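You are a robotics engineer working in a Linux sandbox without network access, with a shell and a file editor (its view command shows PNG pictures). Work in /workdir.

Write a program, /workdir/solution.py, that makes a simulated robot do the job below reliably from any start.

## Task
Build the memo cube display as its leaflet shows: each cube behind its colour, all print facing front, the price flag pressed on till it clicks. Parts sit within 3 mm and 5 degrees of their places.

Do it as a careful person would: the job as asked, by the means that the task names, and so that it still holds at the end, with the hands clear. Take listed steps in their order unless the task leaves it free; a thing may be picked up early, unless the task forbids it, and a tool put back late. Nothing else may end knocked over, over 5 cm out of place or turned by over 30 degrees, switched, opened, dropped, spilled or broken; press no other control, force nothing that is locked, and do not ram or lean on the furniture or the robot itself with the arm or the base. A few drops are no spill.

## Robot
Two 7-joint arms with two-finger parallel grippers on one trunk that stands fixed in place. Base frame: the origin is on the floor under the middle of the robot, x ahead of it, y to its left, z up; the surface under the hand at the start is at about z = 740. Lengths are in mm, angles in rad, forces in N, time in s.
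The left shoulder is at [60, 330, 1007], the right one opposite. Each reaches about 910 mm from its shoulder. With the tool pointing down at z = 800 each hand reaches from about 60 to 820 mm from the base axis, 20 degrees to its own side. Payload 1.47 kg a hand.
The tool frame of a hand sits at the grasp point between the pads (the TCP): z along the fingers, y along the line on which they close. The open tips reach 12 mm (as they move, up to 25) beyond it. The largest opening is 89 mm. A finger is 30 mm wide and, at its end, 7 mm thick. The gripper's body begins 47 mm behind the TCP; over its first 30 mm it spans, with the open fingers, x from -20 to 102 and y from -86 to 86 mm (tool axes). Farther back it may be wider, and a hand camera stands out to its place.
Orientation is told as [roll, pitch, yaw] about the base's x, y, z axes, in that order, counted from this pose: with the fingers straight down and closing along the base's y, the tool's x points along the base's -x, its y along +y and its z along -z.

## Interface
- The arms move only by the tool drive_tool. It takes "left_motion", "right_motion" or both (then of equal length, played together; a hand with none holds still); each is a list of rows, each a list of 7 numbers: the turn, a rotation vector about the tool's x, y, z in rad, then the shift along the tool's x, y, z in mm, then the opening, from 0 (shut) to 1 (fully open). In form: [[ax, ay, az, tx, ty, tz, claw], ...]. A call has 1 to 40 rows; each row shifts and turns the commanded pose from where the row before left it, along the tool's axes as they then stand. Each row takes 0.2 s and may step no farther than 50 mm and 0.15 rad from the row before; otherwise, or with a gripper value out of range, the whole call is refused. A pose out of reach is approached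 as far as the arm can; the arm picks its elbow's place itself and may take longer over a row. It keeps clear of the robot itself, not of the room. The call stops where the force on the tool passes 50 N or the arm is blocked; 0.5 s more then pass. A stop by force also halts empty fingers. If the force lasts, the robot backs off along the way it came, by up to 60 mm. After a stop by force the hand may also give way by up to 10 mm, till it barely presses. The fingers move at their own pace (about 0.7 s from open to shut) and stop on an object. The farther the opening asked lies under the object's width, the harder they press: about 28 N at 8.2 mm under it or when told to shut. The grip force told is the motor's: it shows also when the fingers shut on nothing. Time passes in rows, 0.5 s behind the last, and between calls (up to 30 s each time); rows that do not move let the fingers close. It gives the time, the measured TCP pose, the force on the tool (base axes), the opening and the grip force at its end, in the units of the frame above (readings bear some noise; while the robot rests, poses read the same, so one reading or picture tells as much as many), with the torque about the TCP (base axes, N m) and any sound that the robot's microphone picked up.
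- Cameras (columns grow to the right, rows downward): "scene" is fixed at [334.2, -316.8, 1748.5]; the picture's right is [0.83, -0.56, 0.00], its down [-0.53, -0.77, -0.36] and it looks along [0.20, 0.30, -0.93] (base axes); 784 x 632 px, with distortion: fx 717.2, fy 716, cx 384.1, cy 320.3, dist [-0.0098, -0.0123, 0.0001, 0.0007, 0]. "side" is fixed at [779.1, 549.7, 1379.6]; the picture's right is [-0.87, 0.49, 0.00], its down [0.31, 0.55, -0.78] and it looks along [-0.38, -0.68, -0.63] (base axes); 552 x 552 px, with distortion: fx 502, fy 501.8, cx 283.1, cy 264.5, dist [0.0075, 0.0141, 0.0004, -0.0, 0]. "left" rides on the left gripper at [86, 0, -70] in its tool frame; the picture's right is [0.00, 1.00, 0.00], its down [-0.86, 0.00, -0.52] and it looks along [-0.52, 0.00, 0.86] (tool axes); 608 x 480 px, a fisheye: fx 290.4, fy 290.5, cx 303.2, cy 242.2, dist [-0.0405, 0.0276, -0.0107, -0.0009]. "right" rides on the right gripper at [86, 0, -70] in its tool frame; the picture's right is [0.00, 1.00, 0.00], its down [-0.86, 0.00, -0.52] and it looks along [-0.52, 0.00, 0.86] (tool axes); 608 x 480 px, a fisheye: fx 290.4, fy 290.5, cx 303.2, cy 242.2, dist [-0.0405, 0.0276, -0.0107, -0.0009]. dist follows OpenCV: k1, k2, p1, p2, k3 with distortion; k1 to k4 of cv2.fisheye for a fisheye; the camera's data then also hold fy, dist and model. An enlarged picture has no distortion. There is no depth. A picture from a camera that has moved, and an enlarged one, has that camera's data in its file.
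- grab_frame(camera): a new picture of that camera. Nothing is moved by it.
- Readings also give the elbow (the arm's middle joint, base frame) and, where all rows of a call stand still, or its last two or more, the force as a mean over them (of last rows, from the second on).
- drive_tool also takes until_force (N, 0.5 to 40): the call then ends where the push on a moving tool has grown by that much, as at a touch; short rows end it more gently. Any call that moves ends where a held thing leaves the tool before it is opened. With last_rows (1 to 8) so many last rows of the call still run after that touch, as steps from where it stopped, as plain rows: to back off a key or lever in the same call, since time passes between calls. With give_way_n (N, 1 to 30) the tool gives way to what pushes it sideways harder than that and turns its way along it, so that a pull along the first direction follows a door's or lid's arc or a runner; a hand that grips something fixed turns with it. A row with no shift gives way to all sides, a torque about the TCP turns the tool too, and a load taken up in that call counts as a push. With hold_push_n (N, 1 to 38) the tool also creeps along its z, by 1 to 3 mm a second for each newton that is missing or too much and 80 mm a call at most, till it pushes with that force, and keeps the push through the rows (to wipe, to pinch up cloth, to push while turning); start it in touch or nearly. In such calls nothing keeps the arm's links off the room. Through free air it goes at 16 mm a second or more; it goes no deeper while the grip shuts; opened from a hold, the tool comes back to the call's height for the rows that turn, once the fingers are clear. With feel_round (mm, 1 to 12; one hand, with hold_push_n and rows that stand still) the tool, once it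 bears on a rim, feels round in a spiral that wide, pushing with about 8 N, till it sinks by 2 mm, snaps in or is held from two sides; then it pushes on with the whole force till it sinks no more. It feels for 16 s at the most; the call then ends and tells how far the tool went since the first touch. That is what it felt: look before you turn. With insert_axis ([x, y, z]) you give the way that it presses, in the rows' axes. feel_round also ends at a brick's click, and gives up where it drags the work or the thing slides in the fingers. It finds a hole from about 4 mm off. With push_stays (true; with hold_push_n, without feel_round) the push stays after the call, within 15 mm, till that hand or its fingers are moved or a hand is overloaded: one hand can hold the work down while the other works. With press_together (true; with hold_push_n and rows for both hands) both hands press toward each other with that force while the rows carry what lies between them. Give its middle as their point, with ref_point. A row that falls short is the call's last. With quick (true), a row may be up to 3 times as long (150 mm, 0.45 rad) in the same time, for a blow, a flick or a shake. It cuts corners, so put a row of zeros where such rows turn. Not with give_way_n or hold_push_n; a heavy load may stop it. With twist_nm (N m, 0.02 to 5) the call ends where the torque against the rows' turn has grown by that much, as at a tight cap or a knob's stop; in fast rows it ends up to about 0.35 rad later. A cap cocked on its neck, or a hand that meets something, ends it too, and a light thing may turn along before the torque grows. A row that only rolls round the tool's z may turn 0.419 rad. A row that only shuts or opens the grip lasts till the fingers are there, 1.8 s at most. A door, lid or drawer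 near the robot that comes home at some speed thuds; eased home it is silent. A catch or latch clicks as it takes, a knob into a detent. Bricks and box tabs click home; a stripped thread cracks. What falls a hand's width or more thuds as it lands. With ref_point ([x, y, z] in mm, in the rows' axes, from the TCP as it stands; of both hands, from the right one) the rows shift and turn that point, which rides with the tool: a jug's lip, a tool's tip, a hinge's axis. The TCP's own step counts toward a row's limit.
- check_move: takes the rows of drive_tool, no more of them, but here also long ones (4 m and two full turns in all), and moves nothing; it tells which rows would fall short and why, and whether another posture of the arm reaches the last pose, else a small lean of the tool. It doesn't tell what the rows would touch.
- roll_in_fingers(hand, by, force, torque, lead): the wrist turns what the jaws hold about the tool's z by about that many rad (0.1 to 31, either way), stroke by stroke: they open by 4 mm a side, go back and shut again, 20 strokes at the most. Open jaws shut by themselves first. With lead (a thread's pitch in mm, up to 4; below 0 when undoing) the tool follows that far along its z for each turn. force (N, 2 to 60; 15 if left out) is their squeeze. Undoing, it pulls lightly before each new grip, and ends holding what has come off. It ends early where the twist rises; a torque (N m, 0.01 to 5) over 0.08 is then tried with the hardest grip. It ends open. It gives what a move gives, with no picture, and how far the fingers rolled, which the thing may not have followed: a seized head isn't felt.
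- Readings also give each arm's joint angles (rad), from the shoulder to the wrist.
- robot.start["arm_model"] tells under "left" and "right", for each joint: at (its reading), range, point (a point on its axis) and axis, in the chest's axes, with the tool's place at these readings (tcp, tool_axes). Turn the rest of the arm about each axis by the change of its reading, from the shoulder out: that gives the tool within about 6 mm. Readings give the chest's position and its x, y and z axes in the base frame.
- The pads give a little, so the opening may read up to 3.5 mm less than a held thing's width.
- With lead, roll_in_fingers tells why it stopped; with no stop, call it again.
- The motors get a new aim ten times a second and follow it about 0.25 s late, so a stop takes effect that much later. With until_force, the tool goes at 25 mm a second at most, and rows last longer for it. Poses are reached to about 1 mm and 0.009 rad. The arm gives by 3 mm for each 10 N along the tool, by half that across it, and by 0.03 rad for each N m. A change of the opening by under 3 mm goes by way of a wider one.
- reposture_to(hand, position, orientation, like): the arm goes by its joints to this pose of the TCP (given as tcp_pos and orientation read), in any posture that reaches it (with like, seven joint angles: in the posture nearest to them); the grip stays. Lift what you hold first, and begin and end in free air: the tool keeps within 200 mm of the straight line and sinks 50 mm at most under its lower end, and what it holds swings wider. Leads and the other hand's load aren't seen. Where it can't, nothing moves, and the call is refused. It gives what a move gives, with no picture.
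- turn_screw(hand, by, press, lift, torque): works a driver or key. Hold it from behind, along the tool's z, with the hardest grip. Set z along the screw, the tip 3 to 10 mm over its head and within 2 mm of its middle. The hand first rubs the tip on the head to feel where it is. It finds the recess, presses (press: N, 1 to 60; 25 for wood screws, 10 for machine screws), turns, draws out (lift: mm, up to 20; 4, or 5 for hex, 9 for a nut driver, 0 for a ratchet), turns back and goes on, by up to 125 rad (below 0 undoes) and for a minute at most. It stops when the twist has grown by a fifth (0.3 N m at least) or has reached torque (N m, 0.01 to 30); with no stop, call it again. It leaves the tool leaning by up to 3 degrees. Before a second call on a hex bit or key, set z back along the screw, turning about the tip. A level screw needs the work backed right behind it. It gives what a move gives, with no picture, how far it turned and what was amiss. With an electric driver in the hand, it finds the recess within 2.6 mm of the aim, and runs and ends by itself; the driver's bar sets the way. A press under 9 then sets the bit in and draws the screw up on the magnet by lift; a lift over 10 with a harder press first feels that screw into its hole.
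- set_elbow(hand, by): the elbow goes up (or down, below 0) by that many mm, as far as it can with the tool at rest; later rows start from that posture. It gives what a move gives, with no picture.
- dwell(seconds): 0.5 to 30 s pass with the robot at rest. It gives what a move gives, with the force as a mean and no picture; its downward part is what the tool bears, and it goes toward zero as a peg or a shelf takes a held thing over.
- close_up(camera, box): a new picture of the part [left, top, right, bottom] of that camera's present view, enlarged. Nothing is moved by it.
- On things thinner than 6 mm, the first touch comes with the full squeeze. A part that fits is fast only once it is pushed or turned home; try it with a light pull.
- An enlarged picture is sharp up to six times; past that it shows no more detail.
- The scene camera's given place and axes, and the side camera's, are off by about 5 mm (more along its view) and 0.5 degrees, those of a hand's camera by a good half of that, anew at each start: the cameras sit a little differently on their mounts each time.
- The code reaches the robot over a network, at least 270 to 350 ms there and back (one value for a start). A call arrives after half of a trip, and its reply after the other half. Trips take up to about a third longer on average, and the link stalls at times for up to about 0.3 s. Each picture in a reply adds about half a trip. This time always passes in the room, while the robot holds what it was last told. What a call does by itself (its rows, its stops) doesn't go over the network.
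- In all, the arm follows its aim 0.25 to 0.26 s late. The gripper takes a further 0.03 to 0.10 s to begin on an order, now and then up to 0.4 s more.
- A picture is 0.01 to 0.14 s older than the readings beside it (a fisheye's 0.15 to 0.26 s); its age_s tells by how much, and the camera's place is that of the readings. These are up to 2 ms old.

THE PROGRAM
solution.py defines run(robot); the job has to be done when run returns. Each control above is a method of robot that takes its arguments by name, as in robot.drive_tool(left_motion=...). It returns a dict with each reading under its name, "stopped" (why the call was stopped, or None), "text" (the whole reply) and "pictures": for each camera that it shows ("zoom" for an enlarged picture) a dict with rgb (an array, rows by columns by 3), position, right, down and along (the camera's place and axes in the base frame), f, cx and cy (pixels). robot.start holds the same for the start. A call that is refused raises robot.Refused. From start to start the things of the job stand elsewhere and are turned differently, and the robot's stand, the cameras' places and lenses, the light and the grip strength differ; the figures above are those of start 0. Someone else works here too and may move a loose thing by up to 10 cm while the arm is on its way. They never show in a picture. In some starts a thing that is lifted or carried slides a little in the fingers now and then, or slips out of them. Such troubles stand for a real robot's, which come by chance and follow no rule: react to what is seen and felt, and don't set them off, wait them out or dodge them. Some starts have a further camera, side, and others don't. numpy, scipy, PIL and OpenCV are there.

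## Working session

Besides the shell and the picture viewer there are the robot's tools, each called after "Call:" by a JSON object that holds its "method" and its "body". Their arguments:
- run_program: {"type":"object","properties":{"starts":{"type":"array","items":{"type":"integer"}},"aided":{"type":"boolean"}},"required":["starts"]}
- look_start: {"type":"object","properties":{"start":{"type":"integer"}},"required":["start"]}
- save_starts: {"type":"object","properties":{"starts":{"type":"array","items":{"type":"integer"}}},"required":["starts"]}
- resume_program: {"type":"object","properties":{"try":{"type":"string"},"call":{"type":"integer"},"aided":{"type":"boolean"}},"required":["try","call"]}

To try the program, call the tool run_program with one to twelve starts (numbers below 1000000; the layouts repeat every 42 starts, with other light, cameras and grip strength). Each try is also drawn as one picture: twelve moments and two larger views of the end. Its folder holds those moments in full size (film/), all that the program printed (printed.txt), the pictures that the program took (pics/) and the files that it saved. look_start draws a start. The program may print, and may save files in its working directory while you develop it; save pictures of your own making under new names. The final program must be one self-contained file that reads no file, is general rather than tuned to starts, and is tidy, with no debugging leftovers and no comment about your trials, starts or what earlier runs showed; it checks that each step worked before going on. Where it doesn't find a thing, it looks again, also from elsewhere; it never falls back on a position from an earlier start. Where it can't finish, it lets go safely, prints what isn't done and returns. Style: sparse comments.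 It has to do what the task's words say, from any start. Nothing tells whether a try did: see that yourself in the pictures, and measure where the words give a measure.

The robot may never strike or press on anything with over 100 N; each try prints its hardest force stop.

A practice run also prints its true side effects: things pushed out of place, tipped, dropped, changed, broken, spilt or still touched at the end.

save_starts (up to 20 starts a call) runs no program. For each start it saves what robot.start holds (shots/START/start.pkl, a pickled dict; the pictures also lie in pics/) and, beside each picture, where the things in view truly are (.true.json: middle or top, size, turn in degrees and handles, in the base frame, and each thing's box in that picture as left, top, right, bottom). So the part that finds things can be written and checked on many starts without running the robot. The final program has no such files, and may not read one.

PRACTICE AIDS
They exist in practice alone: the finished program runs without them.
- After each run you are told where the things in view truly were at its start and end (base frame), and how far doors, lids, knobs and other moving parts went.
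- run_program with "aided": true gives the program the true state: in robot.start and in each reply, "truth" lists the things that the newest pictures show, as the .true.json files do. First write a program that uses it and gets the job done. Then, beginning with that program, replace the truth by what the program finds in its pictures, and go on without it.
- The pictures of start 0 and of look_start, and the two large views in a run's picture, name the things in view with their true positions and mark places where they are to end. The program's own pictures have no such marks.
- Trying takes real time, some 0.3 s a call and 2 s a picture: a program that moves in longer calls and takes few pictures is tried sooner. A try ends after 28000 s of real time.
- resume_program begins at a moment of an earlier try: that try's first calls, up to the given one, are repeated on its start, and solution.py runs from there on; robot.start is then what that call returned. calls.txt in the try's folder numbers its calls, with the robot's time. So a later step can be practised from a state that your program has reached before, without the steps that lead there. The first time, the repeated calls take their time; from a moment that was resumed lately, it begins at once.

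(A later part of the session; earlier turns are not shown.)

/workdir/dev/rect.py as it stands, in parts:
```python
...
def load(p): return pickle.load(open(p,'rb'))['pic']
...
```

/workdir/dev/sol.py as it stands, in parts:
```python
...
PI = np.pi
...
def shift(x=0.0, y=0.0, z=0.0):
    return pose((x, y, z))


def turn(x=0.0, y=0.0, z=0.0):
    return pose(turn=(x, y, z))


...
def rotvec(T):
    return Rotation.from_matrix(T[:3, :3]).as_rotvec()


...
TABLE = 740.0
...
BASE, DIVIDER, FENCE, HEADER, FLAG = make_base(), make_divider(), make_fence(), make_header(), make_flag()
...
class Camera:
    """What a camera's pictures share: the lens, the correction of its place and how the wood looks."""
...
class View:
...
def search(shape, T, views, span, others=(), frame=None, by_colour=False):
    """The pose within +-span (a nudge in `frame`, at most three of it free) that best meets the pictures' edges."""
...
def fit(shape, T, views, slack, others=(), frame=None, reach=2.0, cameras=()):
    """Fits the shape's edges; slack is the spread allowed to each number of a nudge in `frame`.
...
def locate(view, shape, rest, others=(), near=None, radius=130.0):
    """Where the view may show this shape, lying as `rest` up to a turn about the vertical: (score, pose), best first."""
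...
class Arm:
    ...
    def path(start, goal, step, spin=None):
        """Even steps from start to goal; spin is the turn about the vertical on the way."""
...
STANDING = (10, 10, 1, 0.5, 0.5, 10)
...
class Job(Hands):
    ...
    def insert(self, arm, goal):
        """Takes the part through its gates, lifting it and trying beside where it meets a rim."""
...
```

```bash
cd /workdir && cat src/30_find.py
```

```text
# ---------------------------------------------------------------- finding things

CELL, INK, NEUTRAL = 2.0, 0.18, 0.35
WORKPLACE = np.array([(250, -580), (830, 470)])


def silhouette(shape, T, eye):
    """The outline that a posed shape covers on the table, as seen from the eye."""
    corners = apply(T, shape.corners)
    if corners[:, 2].min() > TABLE + 4:
        corners[:, 2] = corners[:, 2].clip(TABLE + 18)
    sight = corners - eye
    flat = eye[:2] + sight[:, :2] * ((TABLE - eye[2]) / np.minimum(sight[:, 2], -40))[:, None]
    return cv2.convexHull(flat.astype(np.float32))[:, 0]


def locate(view, shape, rest, others=(), near=None, radius=130.0):
    """Where the view may show this shape, lying as `rest` up to a turn about the vertical: (score, pose), best first."""
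    size = 2 * shape.radius
    low, high = WORKPLACE if near is None else (near[:2] - radius, near[:2] + radius)
    origin = np.floor(low - 1.5 * size)
    table = grid(*[np.arange(a, b + 1.5 * size, CELL) for a, b in zip(origin, high)], [TABLE])[:, :, 0]
    coarse = table[::3, ::3]
    seen = view.sees(coarse.reshape(-1, 3), others, 3.0).reshape(coarse.shape[:2]).astype(np.float32)
    seen = cv2.erode(cv2.resize(seen, table.shape[1::-1]), np.ones((3, 3)))
    wood = view.shows(['wood'], table)
    beyond = cv2.blur((1 - wood) * view.inside(view.project(table)), (85, 85)) > 0.8
    beyond = cv2.dilate(beyond.astype(np.uint8), np.ones((61, 61))) * (cv2.blur(wood, (25, 25)) < 0.7)
    own = view.shows(shape.colours, table) * seen * (1 - beyond)
    inner = cv2.dilate(0.6 * own + (0.4 - 1.4 * wood) * seen * (1 - beyond), np.ones((2, 2)))
    maps = np.dstack([inner, wood * seen - own + 0.4 * (1 - seen)]).astype(np.float32)
    rest = shift(*-apply(rest, shape.middle) * (1, 1, 0)) @ rest
    gain = 1 - (apply(rest, shape.middle)[2] - TABLE) / (view.eye[2] - TABLE)

    def match(at, yaw, slack):
        T = shift(*at) @ turn(z=yaw) @ rest
        outline = (silhouette(shape, T, view.eye) - origin) / CELL
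        first, last = np.floor(outline.min(0)).astype(int) - 5, np.ceil(outline.max(0)).astype(int) + 6
        if (first < slack).any() or (last + slack > maps.shape[:2]).any():
            return -1.0, at, yaw
        mask = np.zeros(last - first, np.uint8)
        cv2.fillConvexPoly(mask, np.rint((outline - first)[:, ::-1] * 16).astype(np.int32), 1, cv2.LINE_8, 4)
        away = cv2.distanceTransform(1 - mask, cv2.DIST_L2, 3)
        ring = (away > 1.2) & (away < 4)
        template = np.dstack([mask / mask.sum(), ring / ring.sum()]).astype(np.float32) / 2
        window = maps[first[0] - slack:last[0] + slack, first[1] - slack:last[1] + slack]
        _, score, _, (column, row) = cv2.minMaxLoc(cv2.matchTemplate(window, template, cv2.TM_CCORR))
        return score, at + (np.array([row, column]) - slack) * CELL * gain, yaw

    by_wood = cv2.blur(wood * seen, (int(size * 0.6) // 2 + 8,) * 2) > 0.15
    spots = view.eye[:2] + (table[(own > 0.5) & by_wood][:, :2] - view.eye[:2]) * gain
    spots = spots[((spots > low) & (spots < high)).all(1)]
    step = 30 + size / 8
    cells, counts = np.unique(np.rint(spots / step), axis=0, return_counts=True)
    turns = np.linspace(0, PI, int(size / 5), endpoint=False)
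    rough = [max((match(cell * step, yaw, int(step / CELL * 0.8)) for yaw in turns), key=lambda m: m[0])
             for cell in cells[counts >= 3]]
    found = []
    for score, at, yaw in sorted(rough, key=lambda m: -m[0])[:12]:
        for span in (turns[1], turns[1] / 3):
            score, at, yaw = max((match(at, yaw + d, 4) for d in np.linspace(-span, span, 7)), key=lambda m: m[0])
        found.append((score, shift(*at) @ turn(z=yaw) @ rest))
    found.sort(key=lambda f: -f[0])
    return [(score, T) for i, (score, T) in enumerate(found)
            if all(norm(T[:2, 3] - U[:2, 3]) > 22 for _, U in found[:i])]


def table_under(view):
    """The spot of the table behind every third pixel."""
    return view.on_level(grid(range(0, view.height, 3), range(0, view.width, 3))[..., ::-1], TABLE)


def unexplained(view, colours, known):
    """The pixels of these colours in the workplace: 1, or less where a known part of that colour stands."""
    spots, mask = table_under(view), 0
    flat, size = spots.reshape(-1, 3), spots.shape[:2]
    floor = (spots[..., 0] < WORKPLACE[0, 0]) & (view.mask(['grey', 'dark'])[::3, ::3] > 0)
    near = ((spots[..., :2] > WORKPLACE[0] - (100, 0)) & (spots[..., :2] < WORKPLACE[1] + 40)).all(-1) & ~floor
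    foreign = np.uint8((view.tints[::3, ::3] != 0) & view.sees(flat, known).reshape(size) & ~floor)
    _, blobs = cv2.connectedComponents(cv2.morphologyEx(foreign, cv2.MORPH_OPEN, np.ones((4, 4))))
    outside = np.bincount(blobs.ravel(), ~near.ravel()) > 0.35 * np.bincount(blobs.ravel())
    near &= cv2.dilate(np.uint8(outside[blobs] & (blobs > 0)), np.ones((7, 7))) == 0
    near &= view.sees(flat).reshape(size)
    for group in colours:
        alike = [(shape, T) for shape, T in known if group[0] in shape.colours and shape is not BASE]
        free = np.float32(near * np.where(view.sees(flat, alike, 2.0).reshape(size), 1, NEUTRAL))
        mask = mask + view.mask(group) * cv2.resize(free, (view.width, view.height))
    return mask


def outline_fits(views, masks, shape, spot):
    """Poses near the spot, turned any way, in which the shape's outline holds the mask of each view: (score, pose)."""
    rng, centre, some = np.random.default_rng(0), shape.skin.mean(0), slice(None, None, len(shape.points) // 70)
    points, a, b = shape.points[some] - centre, shape.normal_a[some], shape.normal_b[some]

    def rate(at, turns, blur):
        R, scores = turns.as_matrix(), []
        for view, mask in zip(views, masks):
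            images = [cv2.GaussianBlur(np.float32(m), (0, 0), 0.7 * blur * view.scale(spot)) for m in (mask, mask > 0.9)]
            sight = np.einsum('nji,nj->ni', R, view.eye - at)[:, None] - points
            rim = (sight * a).sum(-1) * (sight * b).sum(-1) < 0
            inner, outer = (sample(image, view.project(at[:, None] + (points + d * (a + b)) @ R.transpose(0, 2, 1)))
                            for image, d in zip(images, (-blur, blur)))
            scores.append(((1.3 * inner - outer) * rim).sum(1) / np.maximum(rim.sum(1), 1))
        sunk = TABLE - 2 - at[:, 2] - (R[:, 2] @ points.T).min(1)
        return np.mean(scores, axis=0) - sunk.clip(0) / 30

    cells = grid(*[np.arange(-190, 191, 5)] * 2, np.arange(2, 100, 5)).reshape(-1, 3) + (*spot[:2], TABLE)
    weights = np.exp(-(norm(cells - spot) / 130) ** 2)
    for view, mask in zip(views, masks):
        weights *= np.where(view.sees(cells), 0.02 + sample(cv2.blur(mask, (7, 7)), view.project(cells)), 0.15)
    at = cells[rng.choice(len(cells), 12000, p=weights / weights.sum())]
    turns = Rotation.random(len(at), 0).as_matrix()
    flat = Rotation.from_euler('xz', np.column_stack([rng.integers(0, 4, 6000) * PI / 2, rng.uniform(-PI, PI, 6000)]))
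    turns = Rotation.from_matrix(np.vstack([turns[:6000], flat.as_matrix()]))
    for kept, stride in zip(np.geomspace(400, 40, 16).astype(int), np.geomspace(8, 1, 16)):
        blur = max(2.0, 0.7 * stride)
        best = np.argsort(-rate(at, turns, blur))[:kept].repeat(14)
        moved = np.arange(len(best))[:, None] % 14 > 0
        at = at[best] + moved * rng.normal(0, 0.7 * stride, (len(best), 3))
        turns = turns[best] * Rotation.from_rotvec(moved * rng.normal(0, stride, (len(best), 3)) / np.sqrt(
            (points ** 2).sum(1).mean() - (points ** 2).mean(0)) * 0.7)
        best = rate(at, turns, blur).reshape(-1, 14).argmax(1) + 14 * np.arange(len(best) // 14)
        at, turns = at[best], turns[best]
    return [(score, pose(at[i], turns[i].as_rotvec()) @ shift(*-centre)) for i, score in enumerate(rate(at, turns, 2.0))]


def tumbled(views, shape, spot, known):
    """How a fallen part may lie, best first. Grey is a dark plate's sheen, but also the shade in the base."""
    found = []
    for own in [shape.colours] + [('dark', 'slate')] * ('dark' in shape.colours):
        masks = [unexplained(view, [own, *zip(COLOURS * (shape is FENCE))], known) for view in views]
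        found += outline_fits(views, masks, shape, spot)
    found.sort(key=lambda f: -f[0])
    return [(score, T) for i, (score, T) in enumerate(found)
            if all(shape.depths(apply(inv(U) @ T, shape.corners)).min(1).mean() > 5 for _, U in found[:i])]


def colours_at(views, shape, T, points, others):
    """The log colours, against the wood, of these points of a posed shape, from the view that shows most of them."""
    world = apply(T, points)
    square = [abs(unit(apply(inv(T), view.eye) - shape.middle)[1]) for view in views]
    seen = [view.sees(world, [(shape, T), *others]) & (cos > 0.22) for cos, view in zip(square, views)]
    best = np.argmax([some.sum() * cos ** 2 for some, cos in zip(seen, square)])
    view = views[best]
    return np.log(sample(view.smooth(1), view.project(world))[seen[best]] + 4) - view.camera.wood


def label_ink(views, cube, T, others):
    """How much ink lies where the label's bold line belongs, for each quarter turn of the cube; nothing if unseen."""
    world = apply(T, grid(np.linspace(-22, 22, 111), np.linspace(-22, 22, 111), [50.1])[:, :, 0])
    ink, weight = 0, 1e-6
    for view in views:
        light = np.log(sample(view.smooth(0.5), view.project(world)).max(-1) + 4)
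        seen = view.sees(world.reshape(-1, 3), [(cube, T), *others]).reshape(light.shape)
        seen = seen * max(0, unit(view.eye - world[55, 55]) @ T[:3, 2] - 0.2)
        ink, weight = ink + cv2.morphologyEx(light, cv2.MORPH_BLACKHAT, np.ones((9, 9))) * seen, weight + seen
    return np.array([np.rot90(ink / weight, -quarters)[15:96, 58:73].mean() for quarters in range(4)])


def label_side(cube, T, views, others):
    """The cube's pose with z through its label or, if none shows, through the side that shows least."""
    faces = [T @ about(cube.middle, turn(*PI / 2 * np.array(axis)))
             for axis in ((0, 0, 0), (1, 0, 0), (2, 0, 0), (3, 0, 0), (0, 1, 0), (0, 3, 0))]
    inks = [label_ink(views, cube, U, others).max() for U in faces]
    dbg('label', np.round(inks, 2), np.round([U[2, 2] for U in faces], 2))
    if max(inks) > INK:
        return faces[np.argmax(inks)]
    return faces[np.argmin([ink + (abs(U[2, 2]) > 0.7) for ink, U in zip(inks, faces)])]


def facing(shape, T, views, others, trust=0.0):
    """The pose turned so that the print (or the notch) lies where the shape has it; `trust` speaks for T as it is."""
    if shape in CUBES.values():
        scores = label_ink(views, shape, T, others)
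    else:
        seen = [colours_at(views, shape, U, MARKS[shape], others) for U in (T, T @ turn(z=PI))]
        scores = [marks.std(0).max() if len(marks) > len(MARKS[shape]) / 5 else 0.2 for marks in seen]
    dbg('facing', shape.name, np.round(scores, 2))
    scores[0] += trust
    return T @ turn(z=2 * PI * np.argmax(scores) / len(scores))


def patch_colours(T, views, others):
    """The colours on the fence, from left to right; None if they aren't plain to see."""
    misses = []
    for x in BAYS:
        seen = colours_at(views, FENCE, T, grid(np.arange(x - 14, x + 14), [-1.6], [15, 16.5, 18]).reshape(-1, 3), others)
        if len(seen) < 10:
            return None
        red, green, blue = np.median(seen, axis=0)
        misses.append([np.hypot(red - green - TINTS[c][0][0], blue - green - TINTS[c][0][1]) for c in COLOURS])
    order = min(itertools.permutations(range(4)), key=lambda p: np.choose(p, np.transpose(misses)).sum())
    dbg('patches', order, np.round(np.array(misses, float), 2).tolist())
    return [COLOURS[i] for i in order] if np.choose(order, np.transpose(misses)).mean() < 0.3 else None


class FreeSpace:
    """What the pictures prove of the room between the known things."""

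    def __init__(self, views, known):
        self.maps = []
        for view in views:
            spots = table_under(view)
            flat = spots.reshape(-1, 3)
            explained = (view.sees(flat) & ~view.sees(flat, known, 4.0)).reshape(spots.shape[:2]).astype(np.uint8)
            free = cv2.resize(explained, (view.width, view.height), interpolation=cv2.INTER_NEAREST) | (view.tints == 0)
            self.maps.append((view, cv2.distanceTransform(free, cv2.DIST_L2, 3)))

    def room(self, points):
        """The least distance that each point can have from anything unknown."""
        return np.max([sample(away, view.project(points)) * view.inside(view.project(points))
                       * norm(points - view.eye) / view.focal[0] for view, away in self.maps], axis=0)
```

Call:
{"method": "save_starts", "body": {"starts": [245]}}

```text
shots/245: start.pkl, pics/000_scene.true.json, pics/000_right.true.json, pics/000_left.true.json, pics/000_side.true.json
```

```bash
cd /workdir && sed -n 1,104p src/60_bench.py; cat src/20_view.py; cat shots/245/pics/000_scene.true.json | head -c 2500
```

```text
# ---------------------------------------------------------------- what is where

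class Bench:
    """Finds the base and the parts, and keeps track of them."""

    def __init__(self, rig):
        self.rig, self.left, self.right = rig, rig.arms['left'], rig.arms['right']
        self.base, self.whole, self.placed, self.loose = None, BASE, [], []
        self.last_seen, self.drops = collections.defaultdict(list), collections.defaultdict(list)
        self.origins, self.mistaken, self.missed = [], [], []
        self.space, self.order, self.perched = None, None, None
        self.rounds = itertools.cycle([(0.6, 2.3, 4.0), (0.2, 1.7, 3.4)])

    def other(self, arm):
        return self.left if arm is self.right else self.right

    def nearest(self, point):
        return self.left if point[1] > 30 else self.right

    def use(self, arm):
        self.other(arm).park()
        return arm

    def overview(self):
        self.use(self.right).park()
        return self.rig.look('scene')

    def display(self):
        return [(BASE, self.base)] + [(shape, self.base @ seat) for shape, seat in self.placed]

    def known(self):
        return self.display() + self.loose

    def holders(self):
        return [block for shape, T in self.loose + self.origins for block in holder(shape, T)]

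    def note(self, shape, T):
        self.loose.append((shape, T))
        self.last_seen[shape].append(apply(T, shape.middle))

    def forget(self, T):
        self.loose = [thing for thing in self.loose if thing[1] is not T]

    def set_placed(self, placed):
        self.placed = placed
        pieces = BASE.pieces + [apply(seat, piece) for shape, seat in placed for piece in shape.pieces]
        self.whole = Shape('display', pieces, sum((shape.colours for shape, _ in placed), BASE.colours), 3.0, 0.8)

    def audit(self, views, held):
        """Sees that the parts that were fitted are still in their seats."""
        things = self.display()
        for shape, T in things[1:]:
            others = [thing for thing in things if thing[1] is not T] + held
            in_sight = sum(Outline(view, shape, T, others).count for view in views) > 120
            dbg('  audit', shape.name, in_sight, round(fit(shape, T, views, (1, 1, 0.5, 1, 1, 1), others)[1], 2), quiet=True)
            if in_sight and fit(shape, T, views, (1, 1, 0.5, 1, 1, 1), others)[1] < 0.3:
                self.set_placed([part for part, thing in zip(self.placed, things[1:]) if thing[1] is not T])
                self.drops[shape].append(apply(T, shape.middle))
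                raise Unseated(f'the {shape.name} has left its seat')

    def calibrate(self, arm):
        """Fits the arm's camera to the base as seen from several sides; gives the base in this arm's readings."""
        camera, middle = self.rig.cameras[arm.side], apply(self.base, BASE.middle)
        bearing = np.arctan2(*(middle - arm.shoulder)[1::-1])
        views, drifts = [], []
        for yaw, slope, aside in ((0.7, 0.95, 0), (1.7, 1.4, -90), (1.7, 1.4, 90), (2.9, 1.15, 0), (4.1, 1.05, 0)):
            tool = arm.watching(middle, bearing + arm.sign * yaw, slope, 290) @ shift(y=aside)
            tool = at_least(shift(x=min(0, middle[0] + 70 - tool[0, 3])) @ tool, HIGH - 15)
            arm.travel(arm.within_reach(tool), HIGH - 15)
            views.append(self.rig.zoom(arm.side, apply(self.base, BASE.corners), 25))
            drifts.append(views[-1].stated[:3, 3] - apply(arm.pose, CAMERA_AT))
        tries = [[fit(BASE, search(BASE, self.base @ turn(z=yaw), [view], (25, 25, 0, 0, 0, 5)), [view],
                      (9, 9, 5, 1, 1, 5), reach=4) for view in views] for yaw in (0, PI)]
        poses = [T for T, _ in max(tries, key=lambda fits: sum(support for _, support in fits))]
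        T = remount(BASE, poses, views)
        for reach in (3, 1.5):
            T, support = fit(BASE, T, views, (20, 20, 5, 1, 1, 10), reach=reach, cameras=[camera])
        for view in views: dump(view, 'cal' + arm.side, BASE, T)
        dbg('cal', arm.side, T[:3, 3].round(1), np.degrees(rotvec(T)).round(2), round(support, 2), camera.mount[:3, 3].round(1))
        if support < 0.65:
            camera.mount = np.eye(4)
            raise Trouble('the base was not found')
        arm.camera_bias = arm.camera_bias - np.mean(drifts, axis=0)
        return shift(*-np.mean(drifts, axis=0)) @ T

    def prepare(self):
        """Finds the base and brings all cameras and both arms to agree on it."""
        self.spot_base()
        for arm in (self.right, self.left):
            T = self.calibrate(self.use(arm))
            if arm is self.right:
                self.base = level(raised(T, TABLE - T[2, 3]))
            arm.rebias(self.base[:3, 3] - T[:3, 3])
        scene = self.overview()
        close = [self.rig.zoom('scene', apply(self.base, BASE.corners), 40)]
        seen = search(BASE, self.base, close, (28, 28, 0, 0, 0, 2))
        scene.camera.mount = inv(close[0].stated) @ self.base @ inv(seen) @ close[0].pose
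        for reach in (4, 1.5):
            fit(BASE, self.base, close, [0] * 6, reach=reach, cameras=[scene.camera])
        dump(scene, 'scene')
        self.survey(scene, PARTS)



# ---------------------------------------------------------------- pictures

# Against the table's wood: log red/green, log blue/green, and the range of the log brightness.
TINTS = {'wood': [(0, 0, -0.5, 0.4), (0.07, -0.08, -0.8, 0.2), (-0.06, 0.08, 0, 0.4)],
         'white': [(-0.22, 0.3, 0.2, 1.2)],
         'grey': [(-0.22, 0.3, -0.3, 0)],
         'dark': [(-0.2, 0.27, -3, -0.5), (-0.1, 0.13, -3, -0.8)],
         'yellow': [(-0.16, -0.33, -0.4, 0.6), (-0.17, -0.12, 0.25, 0.8)],
         'blue': [(-0.55, 0.41, -0.2, 0.7)],
         'green': [(-0.39, 0.03, -0.3, 0.7)],
         'pink': [(0.22, 0.31, -0.3, 0.7), (0.02, 0.31, 0.4, 0.9)],
         'orange': [(0.45, -0.25, -0.9, 0.4), (0.3, -0.02, -0.6, 0.5), (0.5, -0.55, -0.9, 0.2)],
         'teal': [(-0.8, 0.26, -1.4, 0.1), (-0.5, 0.22, -1.2, -0.3)],
         'other': [(-0.6, 1.1, -1.5, 0.3), (1.0, 0.3, -1.5, 0.2), (0.6, 0.25, -1.5, -0.1), (-0.9, -0.3, -1.5, 0)]}
SLATE = [(-0.29, 0.4, -0.9, -0.1)]  # the grey of a dark plate is bluer than the shade in the base
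MOUNT_SLACK = (4, 4, 4, 0.8, 0.8, 0.8)


class Camera:
    """What a camera's pictures share: the lens, the correction of its place and how the wood looks."""

    def __init__(self, name, picture):
        self.name, self.lens, self.mount = name, picture, np.eye(4)
        view = View(picture, self)
        table = grid(range(300, 760, 12), range(-460, 300, 12), [TABLE]).reshape(-1, 3)
        self.wood = np.median(np.log(sample(view.smooth(1), view.project(table[view.sees(table)])) + 4), axis=0)


class View:
    def __init__(self, picture, camera):
        self.camera = camera
        self.rgb = np.asarray(picture['rgb'])
        self.height, self.width = self.rgb.shape[:2]
        self.stated = np.eye(4)
        axes = np.column_stack([picture['right'], picture['down'], picture['along']])
        self.stated[:3, :3] = Rotation.from_matrix(axes).as_matrix()
        self.stated[:3, 3] = picture['position']
        self.focal = np.array([picture['f'], picture.get('fy', picture['f'])], float)
        self.centre = np.array([picture['cx'], picture['cy']], float)
        self.model, self.dist = picture.get('model'), np.array(picture.get('dist', ()), float)
        self.blockers = []
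        self._smooth = {}

    @property
    def pose(self):
        return self.stated @ self.camera.mount

    @property
    def eye(self):
        return self.pose[:3, 3]

    def pixels(self, local):
        side = np.maximum(norm(local[..., :2]), 1e-9)[..., None]
        if self.model == 'fisheye':
            angle = np.arctan2(side, local[..., 2:])
            flat = local[..., :2] / side * angle * np.polyval([*self.dist[::-1], 1], np.minimum(angle, 1.4) ** 2)
        else:
            flat = local[..., :2] / np.maximum(local[..., 2:], 1e-3)
            if self.model:
                r2 = np.minimum((flat ** 2).sum(-1, keepdims=True), 1.5)
                flat = flat * (1 + self.dist[0] * r2 + self.dist[1] * r2 ** 2)
        return flat * self.focal + self.centre

    def project(self, points):
        return self.pixels(apply(inv(self.pose), points))

    def rays(self, pixels):
        flat = (np.asarray(pixels, float) - self.centre) / self.focal
        size = np.maximum(norm(flat), 1e-9)[..., None]
        ideal = size.copy()
        if self.model:
            terms = [*self.dist[::-1], 1] if self.model == 'fisheye' else [self.dist[1], self.dist[0], 1]
            for _ in range(5):
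                ideal = size / np.polyval(terms, np.minimum(ideal, 1.4) ** 2)
        angle = ideal if self.model == 'fisheye' else np.arctan(ideal)
        return np.concatenate([flat / size * np.sin(angle), np.cos(angle)], -1) @ self.pose[:3, :3].T

    def on_level(self, pixels, z):
        rays = self.rays(pixels)
        return self.eye + rays * ((z - self.eye[2]) / np.minimum(rays[..., 2], -1e-3))[..., None]

    def inside(self, pixels, margin=3):
        ok = ((pixels >= margin) & (pixels < np.array([self.width, self.height]) - 1 - margin)).all(-1)
        if self.model == 'fisheye':
            ok &= norm((pixels - self.centre) / self.focal) < 1.0
        return ok

    def scale(self, point):
        """Pixels to the millimetre at that point."""
        across = self.pose[:3, 0]
        return norm(self.project(point + across) - self.project(point))

    def smooth(self, sigma):
        sigma = round(2 * sigma) / 2
        if sigma not in self._smooth:
            self._smooth[sigma] = cv2.GaussianBlur(self.rgb.astype(np.float32), (0, 0), sigma)
        return self._smooth[sigma]

    def unlike(self, tints):
        """For each list of tints, how far each pixel is from the nearest in it (squared)."""
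        d = np.log(self.smooth(1) + 4) - self.camera.wood
        red, blue, light = d[..., 0] - d[..., 1], d[..., 2] - d[..., 1], d.mean(-1)
        return [np.min([(red - r) ** 2 + (blue - b) ** 2 + 0.3 * (light - light.clip(low, high)) ** 2
                        for r, b, low, high in kinds], axis=0) for kinds in tints]

    def tints(self):
        return np.argmin(self.unlike(TINTS.values()), axis=0)

    def mask(self, colours):
        found = np.isin(self.tints, [i for i, name in enumerate(TINTS) if name in colours])
        if 'slate' in colours:
            found |= np.less(*self.unlike([SLATE, TINTS['grey']])) & (self.mask(['grey']) > 0)
        return found.astype(np.float32)

    def shows(self, colours, points):
        """How far each point lies on one of these colours, 0 to 1."""
        return sample(self.mask(colours), self.project(points))

    def sees(self, points, others=(), margin=-0.05):
        """Which points lie in the picture and are hidden neither by a hand nor by the other things."""
        ok, sight = self.inside(self.project(points)), unit(points - self.eye)
        for shape, T, grow in self.blockers + [(s, T, margin) for s, T in others]:
            toward = apply(T, shape.middle) - self.eye
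            near = ok & (norm(np.cross(sight, toward)) < shape.radius + 2 * grow)
            if near.any():
                ok[near] = ~shape.hides(apply(inv(T), points[near]), apply(inv(T), self.eye), grow)
        return ok


def sample(image, pixels):
    flat = np.asarray(pixels, np.float32).reshape(-1, 2)
    rows = len(flat) // 1024 + 1
    grid = np.zeros((rows * 1024, 2), np.float32)
    grid[:len(flat)] = flat
    out = cv2.remap(image, grid.reshape(rows, 1024, 2), None, cv2.INTER_LINEAR, borderMode=cv2.BORDER_REPLICATE)
    return out.reshape(rows * 1024, *image.shape[2:])[:len(flat)].reshape(*np.shape(pixels)[:-1], *image.shape[2:])


class Outline:
    """The edges of a posed shape that one view shows."""

    def __init__(self, view, shape, T, others=()):
        self.view = view
        sight = unit(apply(inv(T), view.eye) - shape.points)
        a, b = (shape.normal_a * sight).sum(1), (shape.normal_b * sight).sum(1)
        rim = a * b <= 0
        ok = (rim | shape.sharp) & (np.maximum(a, b) > 0.02) & (np.abs((shape.tangents * sight).sum(1)) < 0.97)
        ok[ok] = view.sees(apply(T, shape.points[ok]), [(shape, T), *others])
        self.points, self.rim, self.count = shape.points[ok], rim[ok], int(ok.sum())
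        world = apply(T, self.points)
        self.pixels = view.project(world)
        self.along = unit(view.project(world + 0.1 * shape.tangents[ok] @ T[:3, :3].T) - self.pixels)
        self.across = self.along[:, ::-1] * [1, -1]
        outward = view.project(world + 0.1 * (shape.normal_a + shape.normal_b)[ok] @ T[:3, :3].T) - self.pixels
        self.across *= np.where((outward * self.across).sum(1) < 0, -1, 1)[:, None]
        self.scale = view.scale(apply(T, shape.middle))

    def strength(self, offsets, sigma):
        """How strong an edge the picture has at these offsets across each sample."""
        at = self.pixels[:, None] + offsets[:, None] * self.across[:, None]
        image, step = self.view.smooth(sigma), 0.8 * sigma * self.across[:, None]
        slope = sum(sample(image, at + step + t * self.along[:, None]) - sample(image, at - step + t * self.along[:, None])
                    for t in (-2, 0, 2))
        level = sample(self.view.smooth(5), self.pixels).mean(-1) + 20
        return np.sqrt((slope ** 2).mean(-1)) / (3 * level[:, None])

    def border(self, offsets):
        """How plainly the shape's own colour ends at these offsets across each sample of its silhouette."""
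        def tint(offsets):
            d = np.log(sample(self.view.smooth(1), self.pixels[:, None] + offsets[:, None] * self.across[:, None]) + 4)
            return np.stack([d[..., 0] - d[..., 1], d[..., 2] - d[..., 1], 0.3 * d.mean(-1)], -1)

        own = np.median(tint(np.linspace(-30, -14, 5) * self.scale).reshape(-1, 3), axis=0)
        inner, outer = (np.exp(-(norm(tint(offsets + mm * self.scale) - own) / 0.2) ** 2) for mm in (-1.7, 1.7))
        return np.maximum(inner - outer, 0) * self.rim[:, None]

    def match(self, reach):
        """For each sample, the offset (px) to the likeliest edge within reach (mm), and its weight."""
        reach = max(reach * self.scale, 2.0)
        offsets = np.arange(-np.ceil(reach) - 1, np.ceil(reach) + 1.1, 0.5)
        g = self.strength(offsets, 1.0)
        left, mid, right = g[:, :-2], g[:, 1:-1], g[:, 2:]
        merit = np.where((mid >= left) & (mid > right) & (mid > 0.025),
                         mid / (mid + 0.15) * np.exp(-(offsets[1:-1] / reach) ** 2), 0)
        rows, best = np.arange(self.count), merit.argmax(1)
        l, m, r = left[rows, best], mid[rows, best], right[rows, best]
        found = offsets[1:-1][best] + 0.25 * (l - r) / np.minimum(l - 2 * m + r, -1e-6)
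        valid = merit[rows, best] > 0
        return np.where(valid, found, 0), valid * m / (m + 0.08)


def nudge(values):
    """A small motion: three shifts in mm, three turns in hundredths of a radian."""
    return pose(values[:3], np.asarray(values[3:]) / 100)


def slopes(outline, place, count):
    """How the samples move across their edges (px) with each number that `place` takes."""
    at = [outline.view.pixels(apply(place(step), outline.points)) for step in np.eye(count + 1, count) * 0.01]
    return np.array([((p - at[-1]) * outline.across).sum(1) / 0.01 for p in at[:-1]]).T


def search(shape, T, views, span, others=(), frame=None, by_colour=False):
    """The pose within +-span (a nudge in `frame`, at most three of it free) that best meets the pictures' edges."""
    frame = T if frame is None else frame
    held = inv(frame) @ T
    outlines = [o for o in (Outline(v, shape, T, others) for v in views) if o.count > 10]
    if not outlines:
        return T
    lever = norm(apply(held, shape.corners)).max() / 100
    fine = max(0.7, 1 / max(o.scale for o in outlines), max(span[:3]) / 14)
    steps = [np.linspace(-s, s, 2 * min(14, int(np.ceil(s * (lever if i > 2 else 1) / fine))) + 1)
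             for i, s in enumerate(span)]
    tries = grid(*steps).reshape(-1, 6).astype(np.float32)
    score = np.zeros(len(tries))
    for o in outlines:
        some = slice(None, None, 1 + o.count // 350)
        J = slopes(o, lambda x: inv(o.view.pose) @ frame @ nudge(x) @ held, 6)[some].astype(np.float32)
        moves = np.rint(J @ tries.T).astype(int)
        most = min(np.abs(moves).max(), 300)
        offsets = np.arange(-most, most + 1.0)
        g = o.strength(offsets, float(np.clip(0.45 * fine * o.scale, 1, 3)))[some]
        g = g / (g + 0.2)
        if by_colour:
            g = 0.5 * g + o.border(offsets)[some]
        score += np.take_along_axis(g, np.clip(moves + most, 0, 2 * most), 1).sum(0) * some.step
    score *= 1 - 0.03 * ((tries / np.maximum(span, 1e-6)) ** 2).sum(1)
    return frame @ nudge(tries[score.argmax()]) @ held


def fit(shape, T, views, slack, others=(), frame=None, reach=2.0, cameras=()):
    """Fits the shape's edges; slack is the spread allowed to each number of a nudge in `frame`.

    The mounts of the named cameras are fitted along. Returns the pose and the share of its edges that were found.
    """
    frame = T if frame is None else frame
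    held = inv(frame) @ T
    before = [c.mount for c in cameras]
    stiffness = np.diag(1 / np.maximum([*slack, *MOUNT_SLACK * len(cameras)], 1e-3) ** 2)
    x, support = np.zeros(len(stiffness)), 0.0

    def mount(camera, x):
        if camera not in cameras:
            return camera.mount
        i = cameras.index(camera)
        return before[i] @ nudge(x[6 + 6 * i:12 + 6 * i])

    for now in np.geomspace(reach, 1.75 * shape.play, 5 if reach <= 2 else 9):
        rows = []
        for view in views:
            o = Outline(view, shape, T, others)
            if o.count > 5:
                J = slopes(o, lambda d: inv(view.stated @ mount(view.camera, x + d)) @ frame @ nudge((x + d)[:6]) @ held,
                           len(x))
                rows.append(np.column_stack([J, *o.match(now), np.full((o.count, 2), (o.scale, min(1, 100 / o.count)))]))
        if not rows:
            return T, 0.0
        rows = np.vstack(rows)
        J, (offset, weight, scale, share) = rows[:, :-4], rows[:, -4:].T
        step = np.zeros(len(x))
        for _ in range(5):
            w = share * weight / (1 + ((offset - J @ step) / np.maximum(0.45 * now * scale, 0.8)) ** 2) ** 2
            step = np.linalg.solve((J.T * w) @ J + stiffness, (J.T * w) @ offset - stiffness @ x)
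        x += step
        T = frame @ nudge(x[:6]) @ held
        for camera in cameras:
            camera.mount = mount(camera, x)
        support = np.mean((weight > 0.3) & (np.abs(offset - J @ step) < np.maximum(shape.play * scale, 0.8)))
    return T, support


def remount(shape, poses, views):
    """Sets the mount of the camera that took these views so that the poses found in them are one; gives that pose."""
    seen = [view.project(apply(T, shape.corners)) for view, T in zip(views, poses)]

    def misses(x):
        views[0].camera.mount, corners = nudge(x[6:]), apply(poses[0] @ nudge(x[:6]), shape.corners)
        pixels = np.ravel([view.project(corners) for view in views]) - np.ravel(seen)
        return np.append(pixels / 10, x[6:] / MOUNT_SLACK)

    x = least_squares(misses, np.zeros(12), loss='soft_l1', f_scale=0.2).x
    views[0].camera.mount = nudge(x[6:])
    return poses[0] @ nudge(x[:6])
{"time_s": 0.0, "things": [{"name": "display base", "centre": [487.0, -20.0, 757.0], "size": [237.0, 105.0, 35.0], "yaw": -5.0, "tilt": 0, "foot_top_z": [740.0, 775.0], "box": [314, 247, 409, 417]}, {"name": "divider", "centre": [637.0, -124.0, 762.0], "size": [3.0, 70.0, 33.0], "yaw": -94.0, "tilt": 0, "foot_top_z": [746.0, 779.0], "box": [432, 213, 440, 262]}, {"name": "divider", "centre": [635.0, -164.0, 762.0], "size": [3.0, 70.0, 33.0], "yaw": -94.0, "tilt": 0, "foot_top_z": [746.0, 779.0], "box": [459, 215, 466, 266]}, {"name": "divider", "centre": [632.0, -204.0, 762.0], "size": [3.0, 70.0, 33.0], "yaw": -94.0, "tilt": 0, "foot_top_z": [746.0, 779.0], "box": [484, 218, 493, 268]}, {"name": "front fence", "centre": [558.0, -312.0, 758.0], "size": [227.0, 3.0, 24.0], "yaw": 159.0, "tilt": 0, "foot_top_z": [746.0, 770.0], "box": [532, 245, 580, 362]}, {"name": "header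 board", "centre": [542.0, -354.0, 808.0], "size": [200.0, 3.0, 125.0], "yaw": 159.0, "tilt": 2, "foot_top_z": [746.0, 871.0], "box": [566, 217, 633, 367]}, {"name": "memo cube", "centre": [644.0, 234.0, 765.0], "size": [51.0, 51.0, 50.0], "yaw": -71.0, "tilt": 0, "foot_top_z": [740.0, 790.0], "box": [195, 198, 225, 241]}, {"name": "memo cube", "centre": [667.0, 128.0, 765.0], "size": [51.0, 51.0, 50.0], "yaw": -37.0, "tilt": 0, "foot_top_z": [740.0, 790.0], "box": [247, 185, 297, 241]}, {"name": "memo cube", "centre": [425.0, 130.0, 765.0], "size": [51.0, 51.0, 50.0], "yaw": -75.0, "tilt": 0, "foot_top_z": [740.0, 790.0], "box": [234, 347, 280, 391]}, {"name": "memo cube", "centre": [529.0, 121.0, 765.0], "size": [51.0, 51.0, 50.0], "yaw": -59.0, "tilt": 0, "foot_top_z": [740.0, 790.0], "box": [252, 271, 294, 313]}, {"name": "price flag", "centre": [418.0, -169.0, 772.0], "size": [48.0, 18.0, 64.0], "yaw": -95.0, "tilt": 0, "foot_top_z": [740.0, 804.0], "box": [450, 372, 484, 391]}, {"name": "divider holder", "centre": [634.0, -164.0, 748.0], "size": [125.0, 55.0, 16.0], "yaw": -94.0, "tilt": 0, "foot_top_z": [740.0, 756.0], "box": [419, 223, 503, 267]}, {"name": "board holder", "centre": [549.0, -334.0, 749.0], "size": [170.0, 85.0, 18.0], "yaw": 159.0, "tilt": 0, "foot_top_z": [740.0, 758.0], "box": [527, 243, 619, 363]}, {"name": "display leaflet", "centre": [852.0, -104.0, 873.0], "size": [420.0, 193.0, 265.0], "yaw": -92.0, "tilt": 0, "foot_top_z": [740.0, 1005.0], "box": [283, -6, 600, 181]}, {"name": "marker cap", "centre": [505.0, 320.0, 756.0], "size": [23.0, 22.0, 32.0], "yaw": 
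```

```bash
cd /workdir && grep -n "def begin" -A40 src/70_job.py; grep -n "def run" -A40 src/70_job.py; ls dev; sed -n 1,80p src/40_rig.py
```

```text
529:    def begin(self):
530-        for _ in range(4):
531-            try:
532-                return self.prepare()
533-            except Trouble as trouble:
534-                print(trouble)
535-                self.recover()
536-        raise Trouble('the base is not to be found')
537-
538-    def leaflet(self):
539-        """Yields the parts and their seats in the order of the steps."""
540-        for x in (-PITCH, 0, PITCH):
541-            yield DIVIDER, pose((x, np.mean(SLOT_Y), SLOT_FLOOR), (0, 0, -PI / 2))
542-        yield FENCE, SEATS[FENCE]
543-        if self.order is None:
544-            self.read_fence()
545-        for colour, x in zip(self.order, BAYS):
546-            yield CUBES[colour], shift(x, (FENCE_Y + 1.5 + BACK_Y) / 2, FLOOR)
547-        yield HEADER, SEATS[HEADER]
548-        yield FLAG, SEATS[FLAG]
549-
550-    def build(self):
551-        self.begin()
552-        for _ in range(4):
553-            try:
554-                for shape, seat in self.leaflet():
555-                    if not any(np.allclose(seat, other) for _, other in self.placed):
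556-                        self.step(shape, seat, self.mount)
557-                        self.set_placed([*self.placed, (shape, seat)])
558-                return
559-            except Unseated as trouble:
560-                print(trouble)
561-                dbg('UNSEATED', trouble)
562-                self.recover()
563-        raise Trouble('the parts do not stay in their seats')
564-
565-    def undone(self):
566-        self.loose = []
567-        return [shape.name for shape in PARTS for _ in range(self.missing(shape))]
568-
569-
570:def run(robot):
571-    job = Job(Rig(robot))
572-    try:
573-        job.build()
574-    except Exception as trouble:
575-        print(f'Not finished: {trouble}. Not fitted: {", ".join(job.undone())}.')
576-    finally:
577-        job.recover()
build.sh
c1.py
c2.py
c3.py
col.py
col2.py
dbg.py
drop.py
drop2.py
drop3a.py
drop3b.py
drop4.py
dv.py
e1.py
e2.py
e3.py
e4.py
e5.py
e6.py
e7.py
e8.py
e9.py
ed.py
ends.py
f1.py
f2.py
last.py
lg
lk
m1.py
m2.py
r193.py
rect.py
resume.py
s1.py
s2.py
sheet.py
show.py
sol.py
sol_020.py
sol_026.py
t1.py
t10.py
t11.py
t12.py
t13.py
t14.py
t15.py
t16.py
t17.py
t18.py
t19.py
t2.py
t20.py
t21.py
t22.py
t23.py
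t24.py
t25.py
t26.py
t27.py
t28.py
t3.py
t30.py
t31.py
t32.py
t33.py
t34.py
t35.py
t36.py
t37.py
t38.py
t39.py
t4.py
t40.py
t41.py
t5.py
t6.py
t7.py
t8.py
t9.py
tile.py
truth.py
xlib.py


# ---------------------------------------------------------------- the robot

DOWN = np.diag([-1.0, 1.0, -1.0, 1.0])
OPEN, HIGH, CAMERA_AT = 89.0, 945.0, (86.2, 0.0, -70.0)


class Trouble(Exception):
    """A step did not work."""


class Hopeless(Trouble):
    """Another try would not help."""


class Unseated(Exception):
    """A part that was in place is so no longer."""


class Astray(Trouble):
    """A part has ended up somewhere near a spot."""

    def __init__(self, text, spot):
        super().__init__(text)
        self.spot = spot


def tool_at(at, yaw=0.0, lean=0.0):
    """The tool pointing down, its camera looking toward `yaw` and raised by `lean`."""
    return shift(*at) @ turn(z=yaw) @ turn(y=-lean) @ DOWN


def heading(tool):
    return np.arctan2(-tool[0, 1], tool[1, 1])


def raised(T, by):
    return shift(z=by) @ T


def at_least(T, height):
    return raised(T, max(0.0, height - T[2, 3]))


class Rig:
    """The robot's readings, cameras and arms."""

    def __init__(self, robot):
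        self.robot, self.readings, self.snaps = robot, dict(robot.start), 0
        self.cameras = {name: Camera(name, picture) for name, picture in robot.start['pictures'].items()}
        self.arms = {side: Arm(self, side) for side in ('left', 'right')}

    def call(self, name, **arguments):
        try:
            reply = getattr(self.robot, name)(**arguments)
        except self.robot.Refused as refusal:
            raise Trouble(f'{name} was refused: {refusal}')
        self.readings.update(reply)
        self.snaps += any(line.startswith('heard') and 'snap' in line for line in reply['text'].splitlines())
        dbg('  sound', sound(self)) if sound(self) else None
        return reply

    def view(self, picture, camera):
        view = View(picture, self.cameras[camera])
        if camera in self.arms:
            view.stated[:3, 3] += self.arms[camera].camera_bias
        for arm in self.arms.values():
            own = arm.side == camera
            shape = (fingers_shape if own else hand_shape)(round(arm.width))
            view.blockers.append((shape, arm.pose, 1.0 if own else 3.0))
        return view

    def preview(self, camera, tool=None):
        """A view with no picture: what the camera has in sight, a hand's from that pose of its tool."""
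        view = View(self.cameras[camera].lens, self.cameras[camera])
        if camera in self.arms:
            arm = self.arms[camera]
            tool = arm.pose if tool is None else tool
            view.stated, view.blockers = tool @ arm.camera, [(fingers_shape(round(arm.opening)), tool, 4.0)]
```

```bash
cd /workdir && sed -n 80,112p src/40_rig.py; cat dev/r193.py | head -40; cat dev/show.py | head -40
cat > dev/b245.py <<'E'
import sys, json, pickle; sys.path.insert(0,'dev')
from sol import *
from PIL import Image
D='runs/041_start245/pics/'
def pic(n):
    d=json.load(open(D+n+'.json')); d['rgb']=np.array(Image.open(D+n+'.png').convert('RGB')); return d
cam=Camera('scene',pic('000_scene'))
v=View(pic('005_scene'),cam)
for s,T in locate(v,BASE,shift(z=TABLE))[:6]: print(round(s,2),T[:3,3].round(1),np.degrees(rotvec(T)).round(1))
for n in ('006','008','009'):
    z=View(pic(n+'_zoom'),cam)
    for s,T in locate(v,BASE,shift(z=TABLE))[:3]+[(0,shift(487,-20,740)@turn(z=np.radians(-95))),(0,shift(487,-20,740)@turn(z=np.radians(-5)))]:
        out=[]
        for yaw in (0,PI):
            U=search(BASE,T@turn(z=yaw),[z],(20,20,0,0,0,8))
            U,sup=fit(BASE,U,[z],STANDING,reach=3)
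            out.append((round(sup,2),U[:3,3].round(1).tolist(),np.degrees(rotvec(U)).round(1)[2]))
        print(n,out)
E
python3 dev/b245.py
```

```text
            view.stated, view.blockers = tool @ arm.camera, [(fingers_shape(round(arm.opening)), tool, 4.0)]
        return view

    def look(self, camera):
        return self.view(self.call('grab_frame', camera=camera)['pictures'][camera], camera)

    def zoom(self, camera, points, margin=12.0):
        """An enlarged picture that holds these points, as far as the camera shows them."""
        blank = self.preview(camera)
        size, reach = np.array([blank.width, blank.height]), 0.78 * blank.focal[0] if camera in self.arms else np.inf
        pixels = np.clip(np.clip(blank.project(points), size / 2 - reach, size / 2 + reach), 0, size)
        half = np.ptp(pixels, axis=0) / 2 + margin * blank.scale(np.mean(points, axis=0))
        half = np.minimum(np.maximum(half, max(half.max() * 0.6, size[0] / 12)), size / 2)
        middle = np.clip((pixels.min(0) + pixels.max(0)) / 2, half, size - half)
        part = [int(v) for v in (*(middle - half), *(middle + half))]
        return self.view(self.call('close_up', camera=camera, box=part)['pictures']['zoom'], camera)


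class Arm:
    """One arm; the biases make its readings, its camera's and those of the other arm agree."""

    def __init__(self, rig, side):
        self.rig, self.side, self.bias, self.camera_bias = rig, side, np.zeros(3), np.zeros(3)
        self.sign = 1 if side == 'left' else -1
        self.shoulder = np.array(rig.readings['chest position']) + rig.readings['arm_model'][side]['point'][0]
        self.camera = inv(self.pose) @ View(rig.cameras[side].lens, None).stated
        self.camera[:3, 3] = CAMERA_AT
        self.aim, self.opening, self.load, self.held, self.span = self.pose, OPEN, None, None, 0.0
        self.home = tool_at((300, self.sign * 520, 1080), self.sign * 1.2)

    def reading(self, name):
        return np.array(self.rig.readings[f'{self.side}_{name}'], float)



def _build(self):
    self.begin()
    self.drops[DIVIDER].append(np.array(SPOT))
    for x in (-PITCH,):
        seat = pose((x, np.mean(SLOT_Y), SLOT_FLOOR), (0, 0, -PI / 2))
        for attempt in range(2):
            try:
                if arm := self.fetch(DIVIDER, seat, True):
                    self.mount(arm, seat)
                break
            except Trouble as t:
                dbg('TROUBLE', t); self.recover()
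Job.build = _build
SPOT = (562.0, -16.0, 860.0)
from dv import *
SH={s.name:s for s in (BASE,DIVIDER,FENCE,HEADER,FLAG,*CUBES.values())}
def one(f,size=480):
    v=ld(f); d=pickle.load(open(f,'rb')); sc=size/max(v.width,v.height)
    gain=110/np.exp(v.camera.wood.mean())
    im=draw(v,[(SH[d['shape']],d['T'])] if d['shape'] else [],gain,sc)
    cv2.putText(im,f.split('/')[-1][:-4],(4,14),0,0.5,(0,0,255),1); return im
if __name__=='__main__':
    fs=sys.argv[2:]; size=int(sys.argv[1]); tile([one(f,size) for f in fs],min(len(fs),max(2,1950//size)))
0.98 [477.5  -9.4 740. ] [  0.    0.  174.2]
0.7 [440.5  -5.6 740. ] [  0.    0.  173.8]
0.49 [561.5 -17.4 740. ] [  0.    0.  174.2]
0.41 [538.4  45.  740. ] [ 0.   0.  91.2]
006 [(np.float64(0.31), [473.7, -18.5, 739.8], np.float64(174.4)), (np.float64(0.42), [473.0, -11.1, 739.6], np.float64(-5.7))]
006 [(np.float64(0.25), [421.7, -13.4, 739.7], np.float64(174.3)), (np.float64(0.37), [422.3, -6.1, 739.7], np.float64(-5.7))]
006 [(np.float64(0.1), [539.7, -27.7, 740.1], np.float64(172.6)), (np.float64(0.3), [577.8, -21.6, 740.0], np.float64(-5.7))]
006 [(np.float64(0.11), [469.9, -8.7, 739.8], np.float64(-95.5)), (np.float64(0.09), [474.3, -9.0, 739.8], np.float64(84.4))]
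006 [(np.float64(0.42), [473.0, -11.1, 739.6], np.float64(-5.7)), (np.float64(0.31), [473.7, -18.5, 739.8], np.float64(174.4))]
008 [(np.float64(0.19), [473.5, -19.2, 740.0], np.float64(173.8)), (np.float64(0.43), [472.9, -11.1, 739.6], np.float64(-5.7))]
008 [(np.float64(0.1), [421.1, -15.5, 740.0], np.float64(175.9)), (np.float64(0.32), [422.3, -6.1, 739.8], np.float64(-5.7))]
008 [(np.float64(0.25), [582.7, -20.9, 740.1], np.float64(174.3)), (np.float64(0.38), [577.9, -21.6, 740.0], np.float64(-5.7))]
008 [(np.float64(0.09), [470.0, -8.6, 739.8], np.float64(-95.7)), (np.float64(0.1), [474.6, -4.9, 739.9], np.float64(84.4))]
008 [(np.float64(0.43), [473.0, -11.1, 739.6], np.float64(-5.7)), (np.float64(0.32), [473.7, -18.5, 739.8], np.float64(174.4))]
009 [(np.float64(0.33), [471.0, -18.2, 739.6], np.float64(174.4)), (np.float64(0.56), [472.2, -11.0, 739.5], np.float64(-5.7))]
009 [(np.float64(0.26), [421.0, -13.3, 739.7], np.float64(174.3)), (np.float64(0.42), [421.7, -6.0, 739.8], np.float64(-5.7))]
009 [(np.float64(0.18), [539.2, -24.9, 739.8], np.float64(174.4)), (np.float64(0.23), [577.8, -21.6, 740.0], np.float64(-5.7))]
009 [(np.float64(0.11), [473.9, -9.0, 739.8], np.float64(-95.8)), (np.float64(0.09), [474.3, -8.9, 739.8], np.float64(84.5))]
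009 [(np.float64(0.56), [472.2, -11.0, 739.5], np.float64(-5.7)), (np.float64(0.21), [471.2, -18.6, 739.8], np.float64(173.6))]
```

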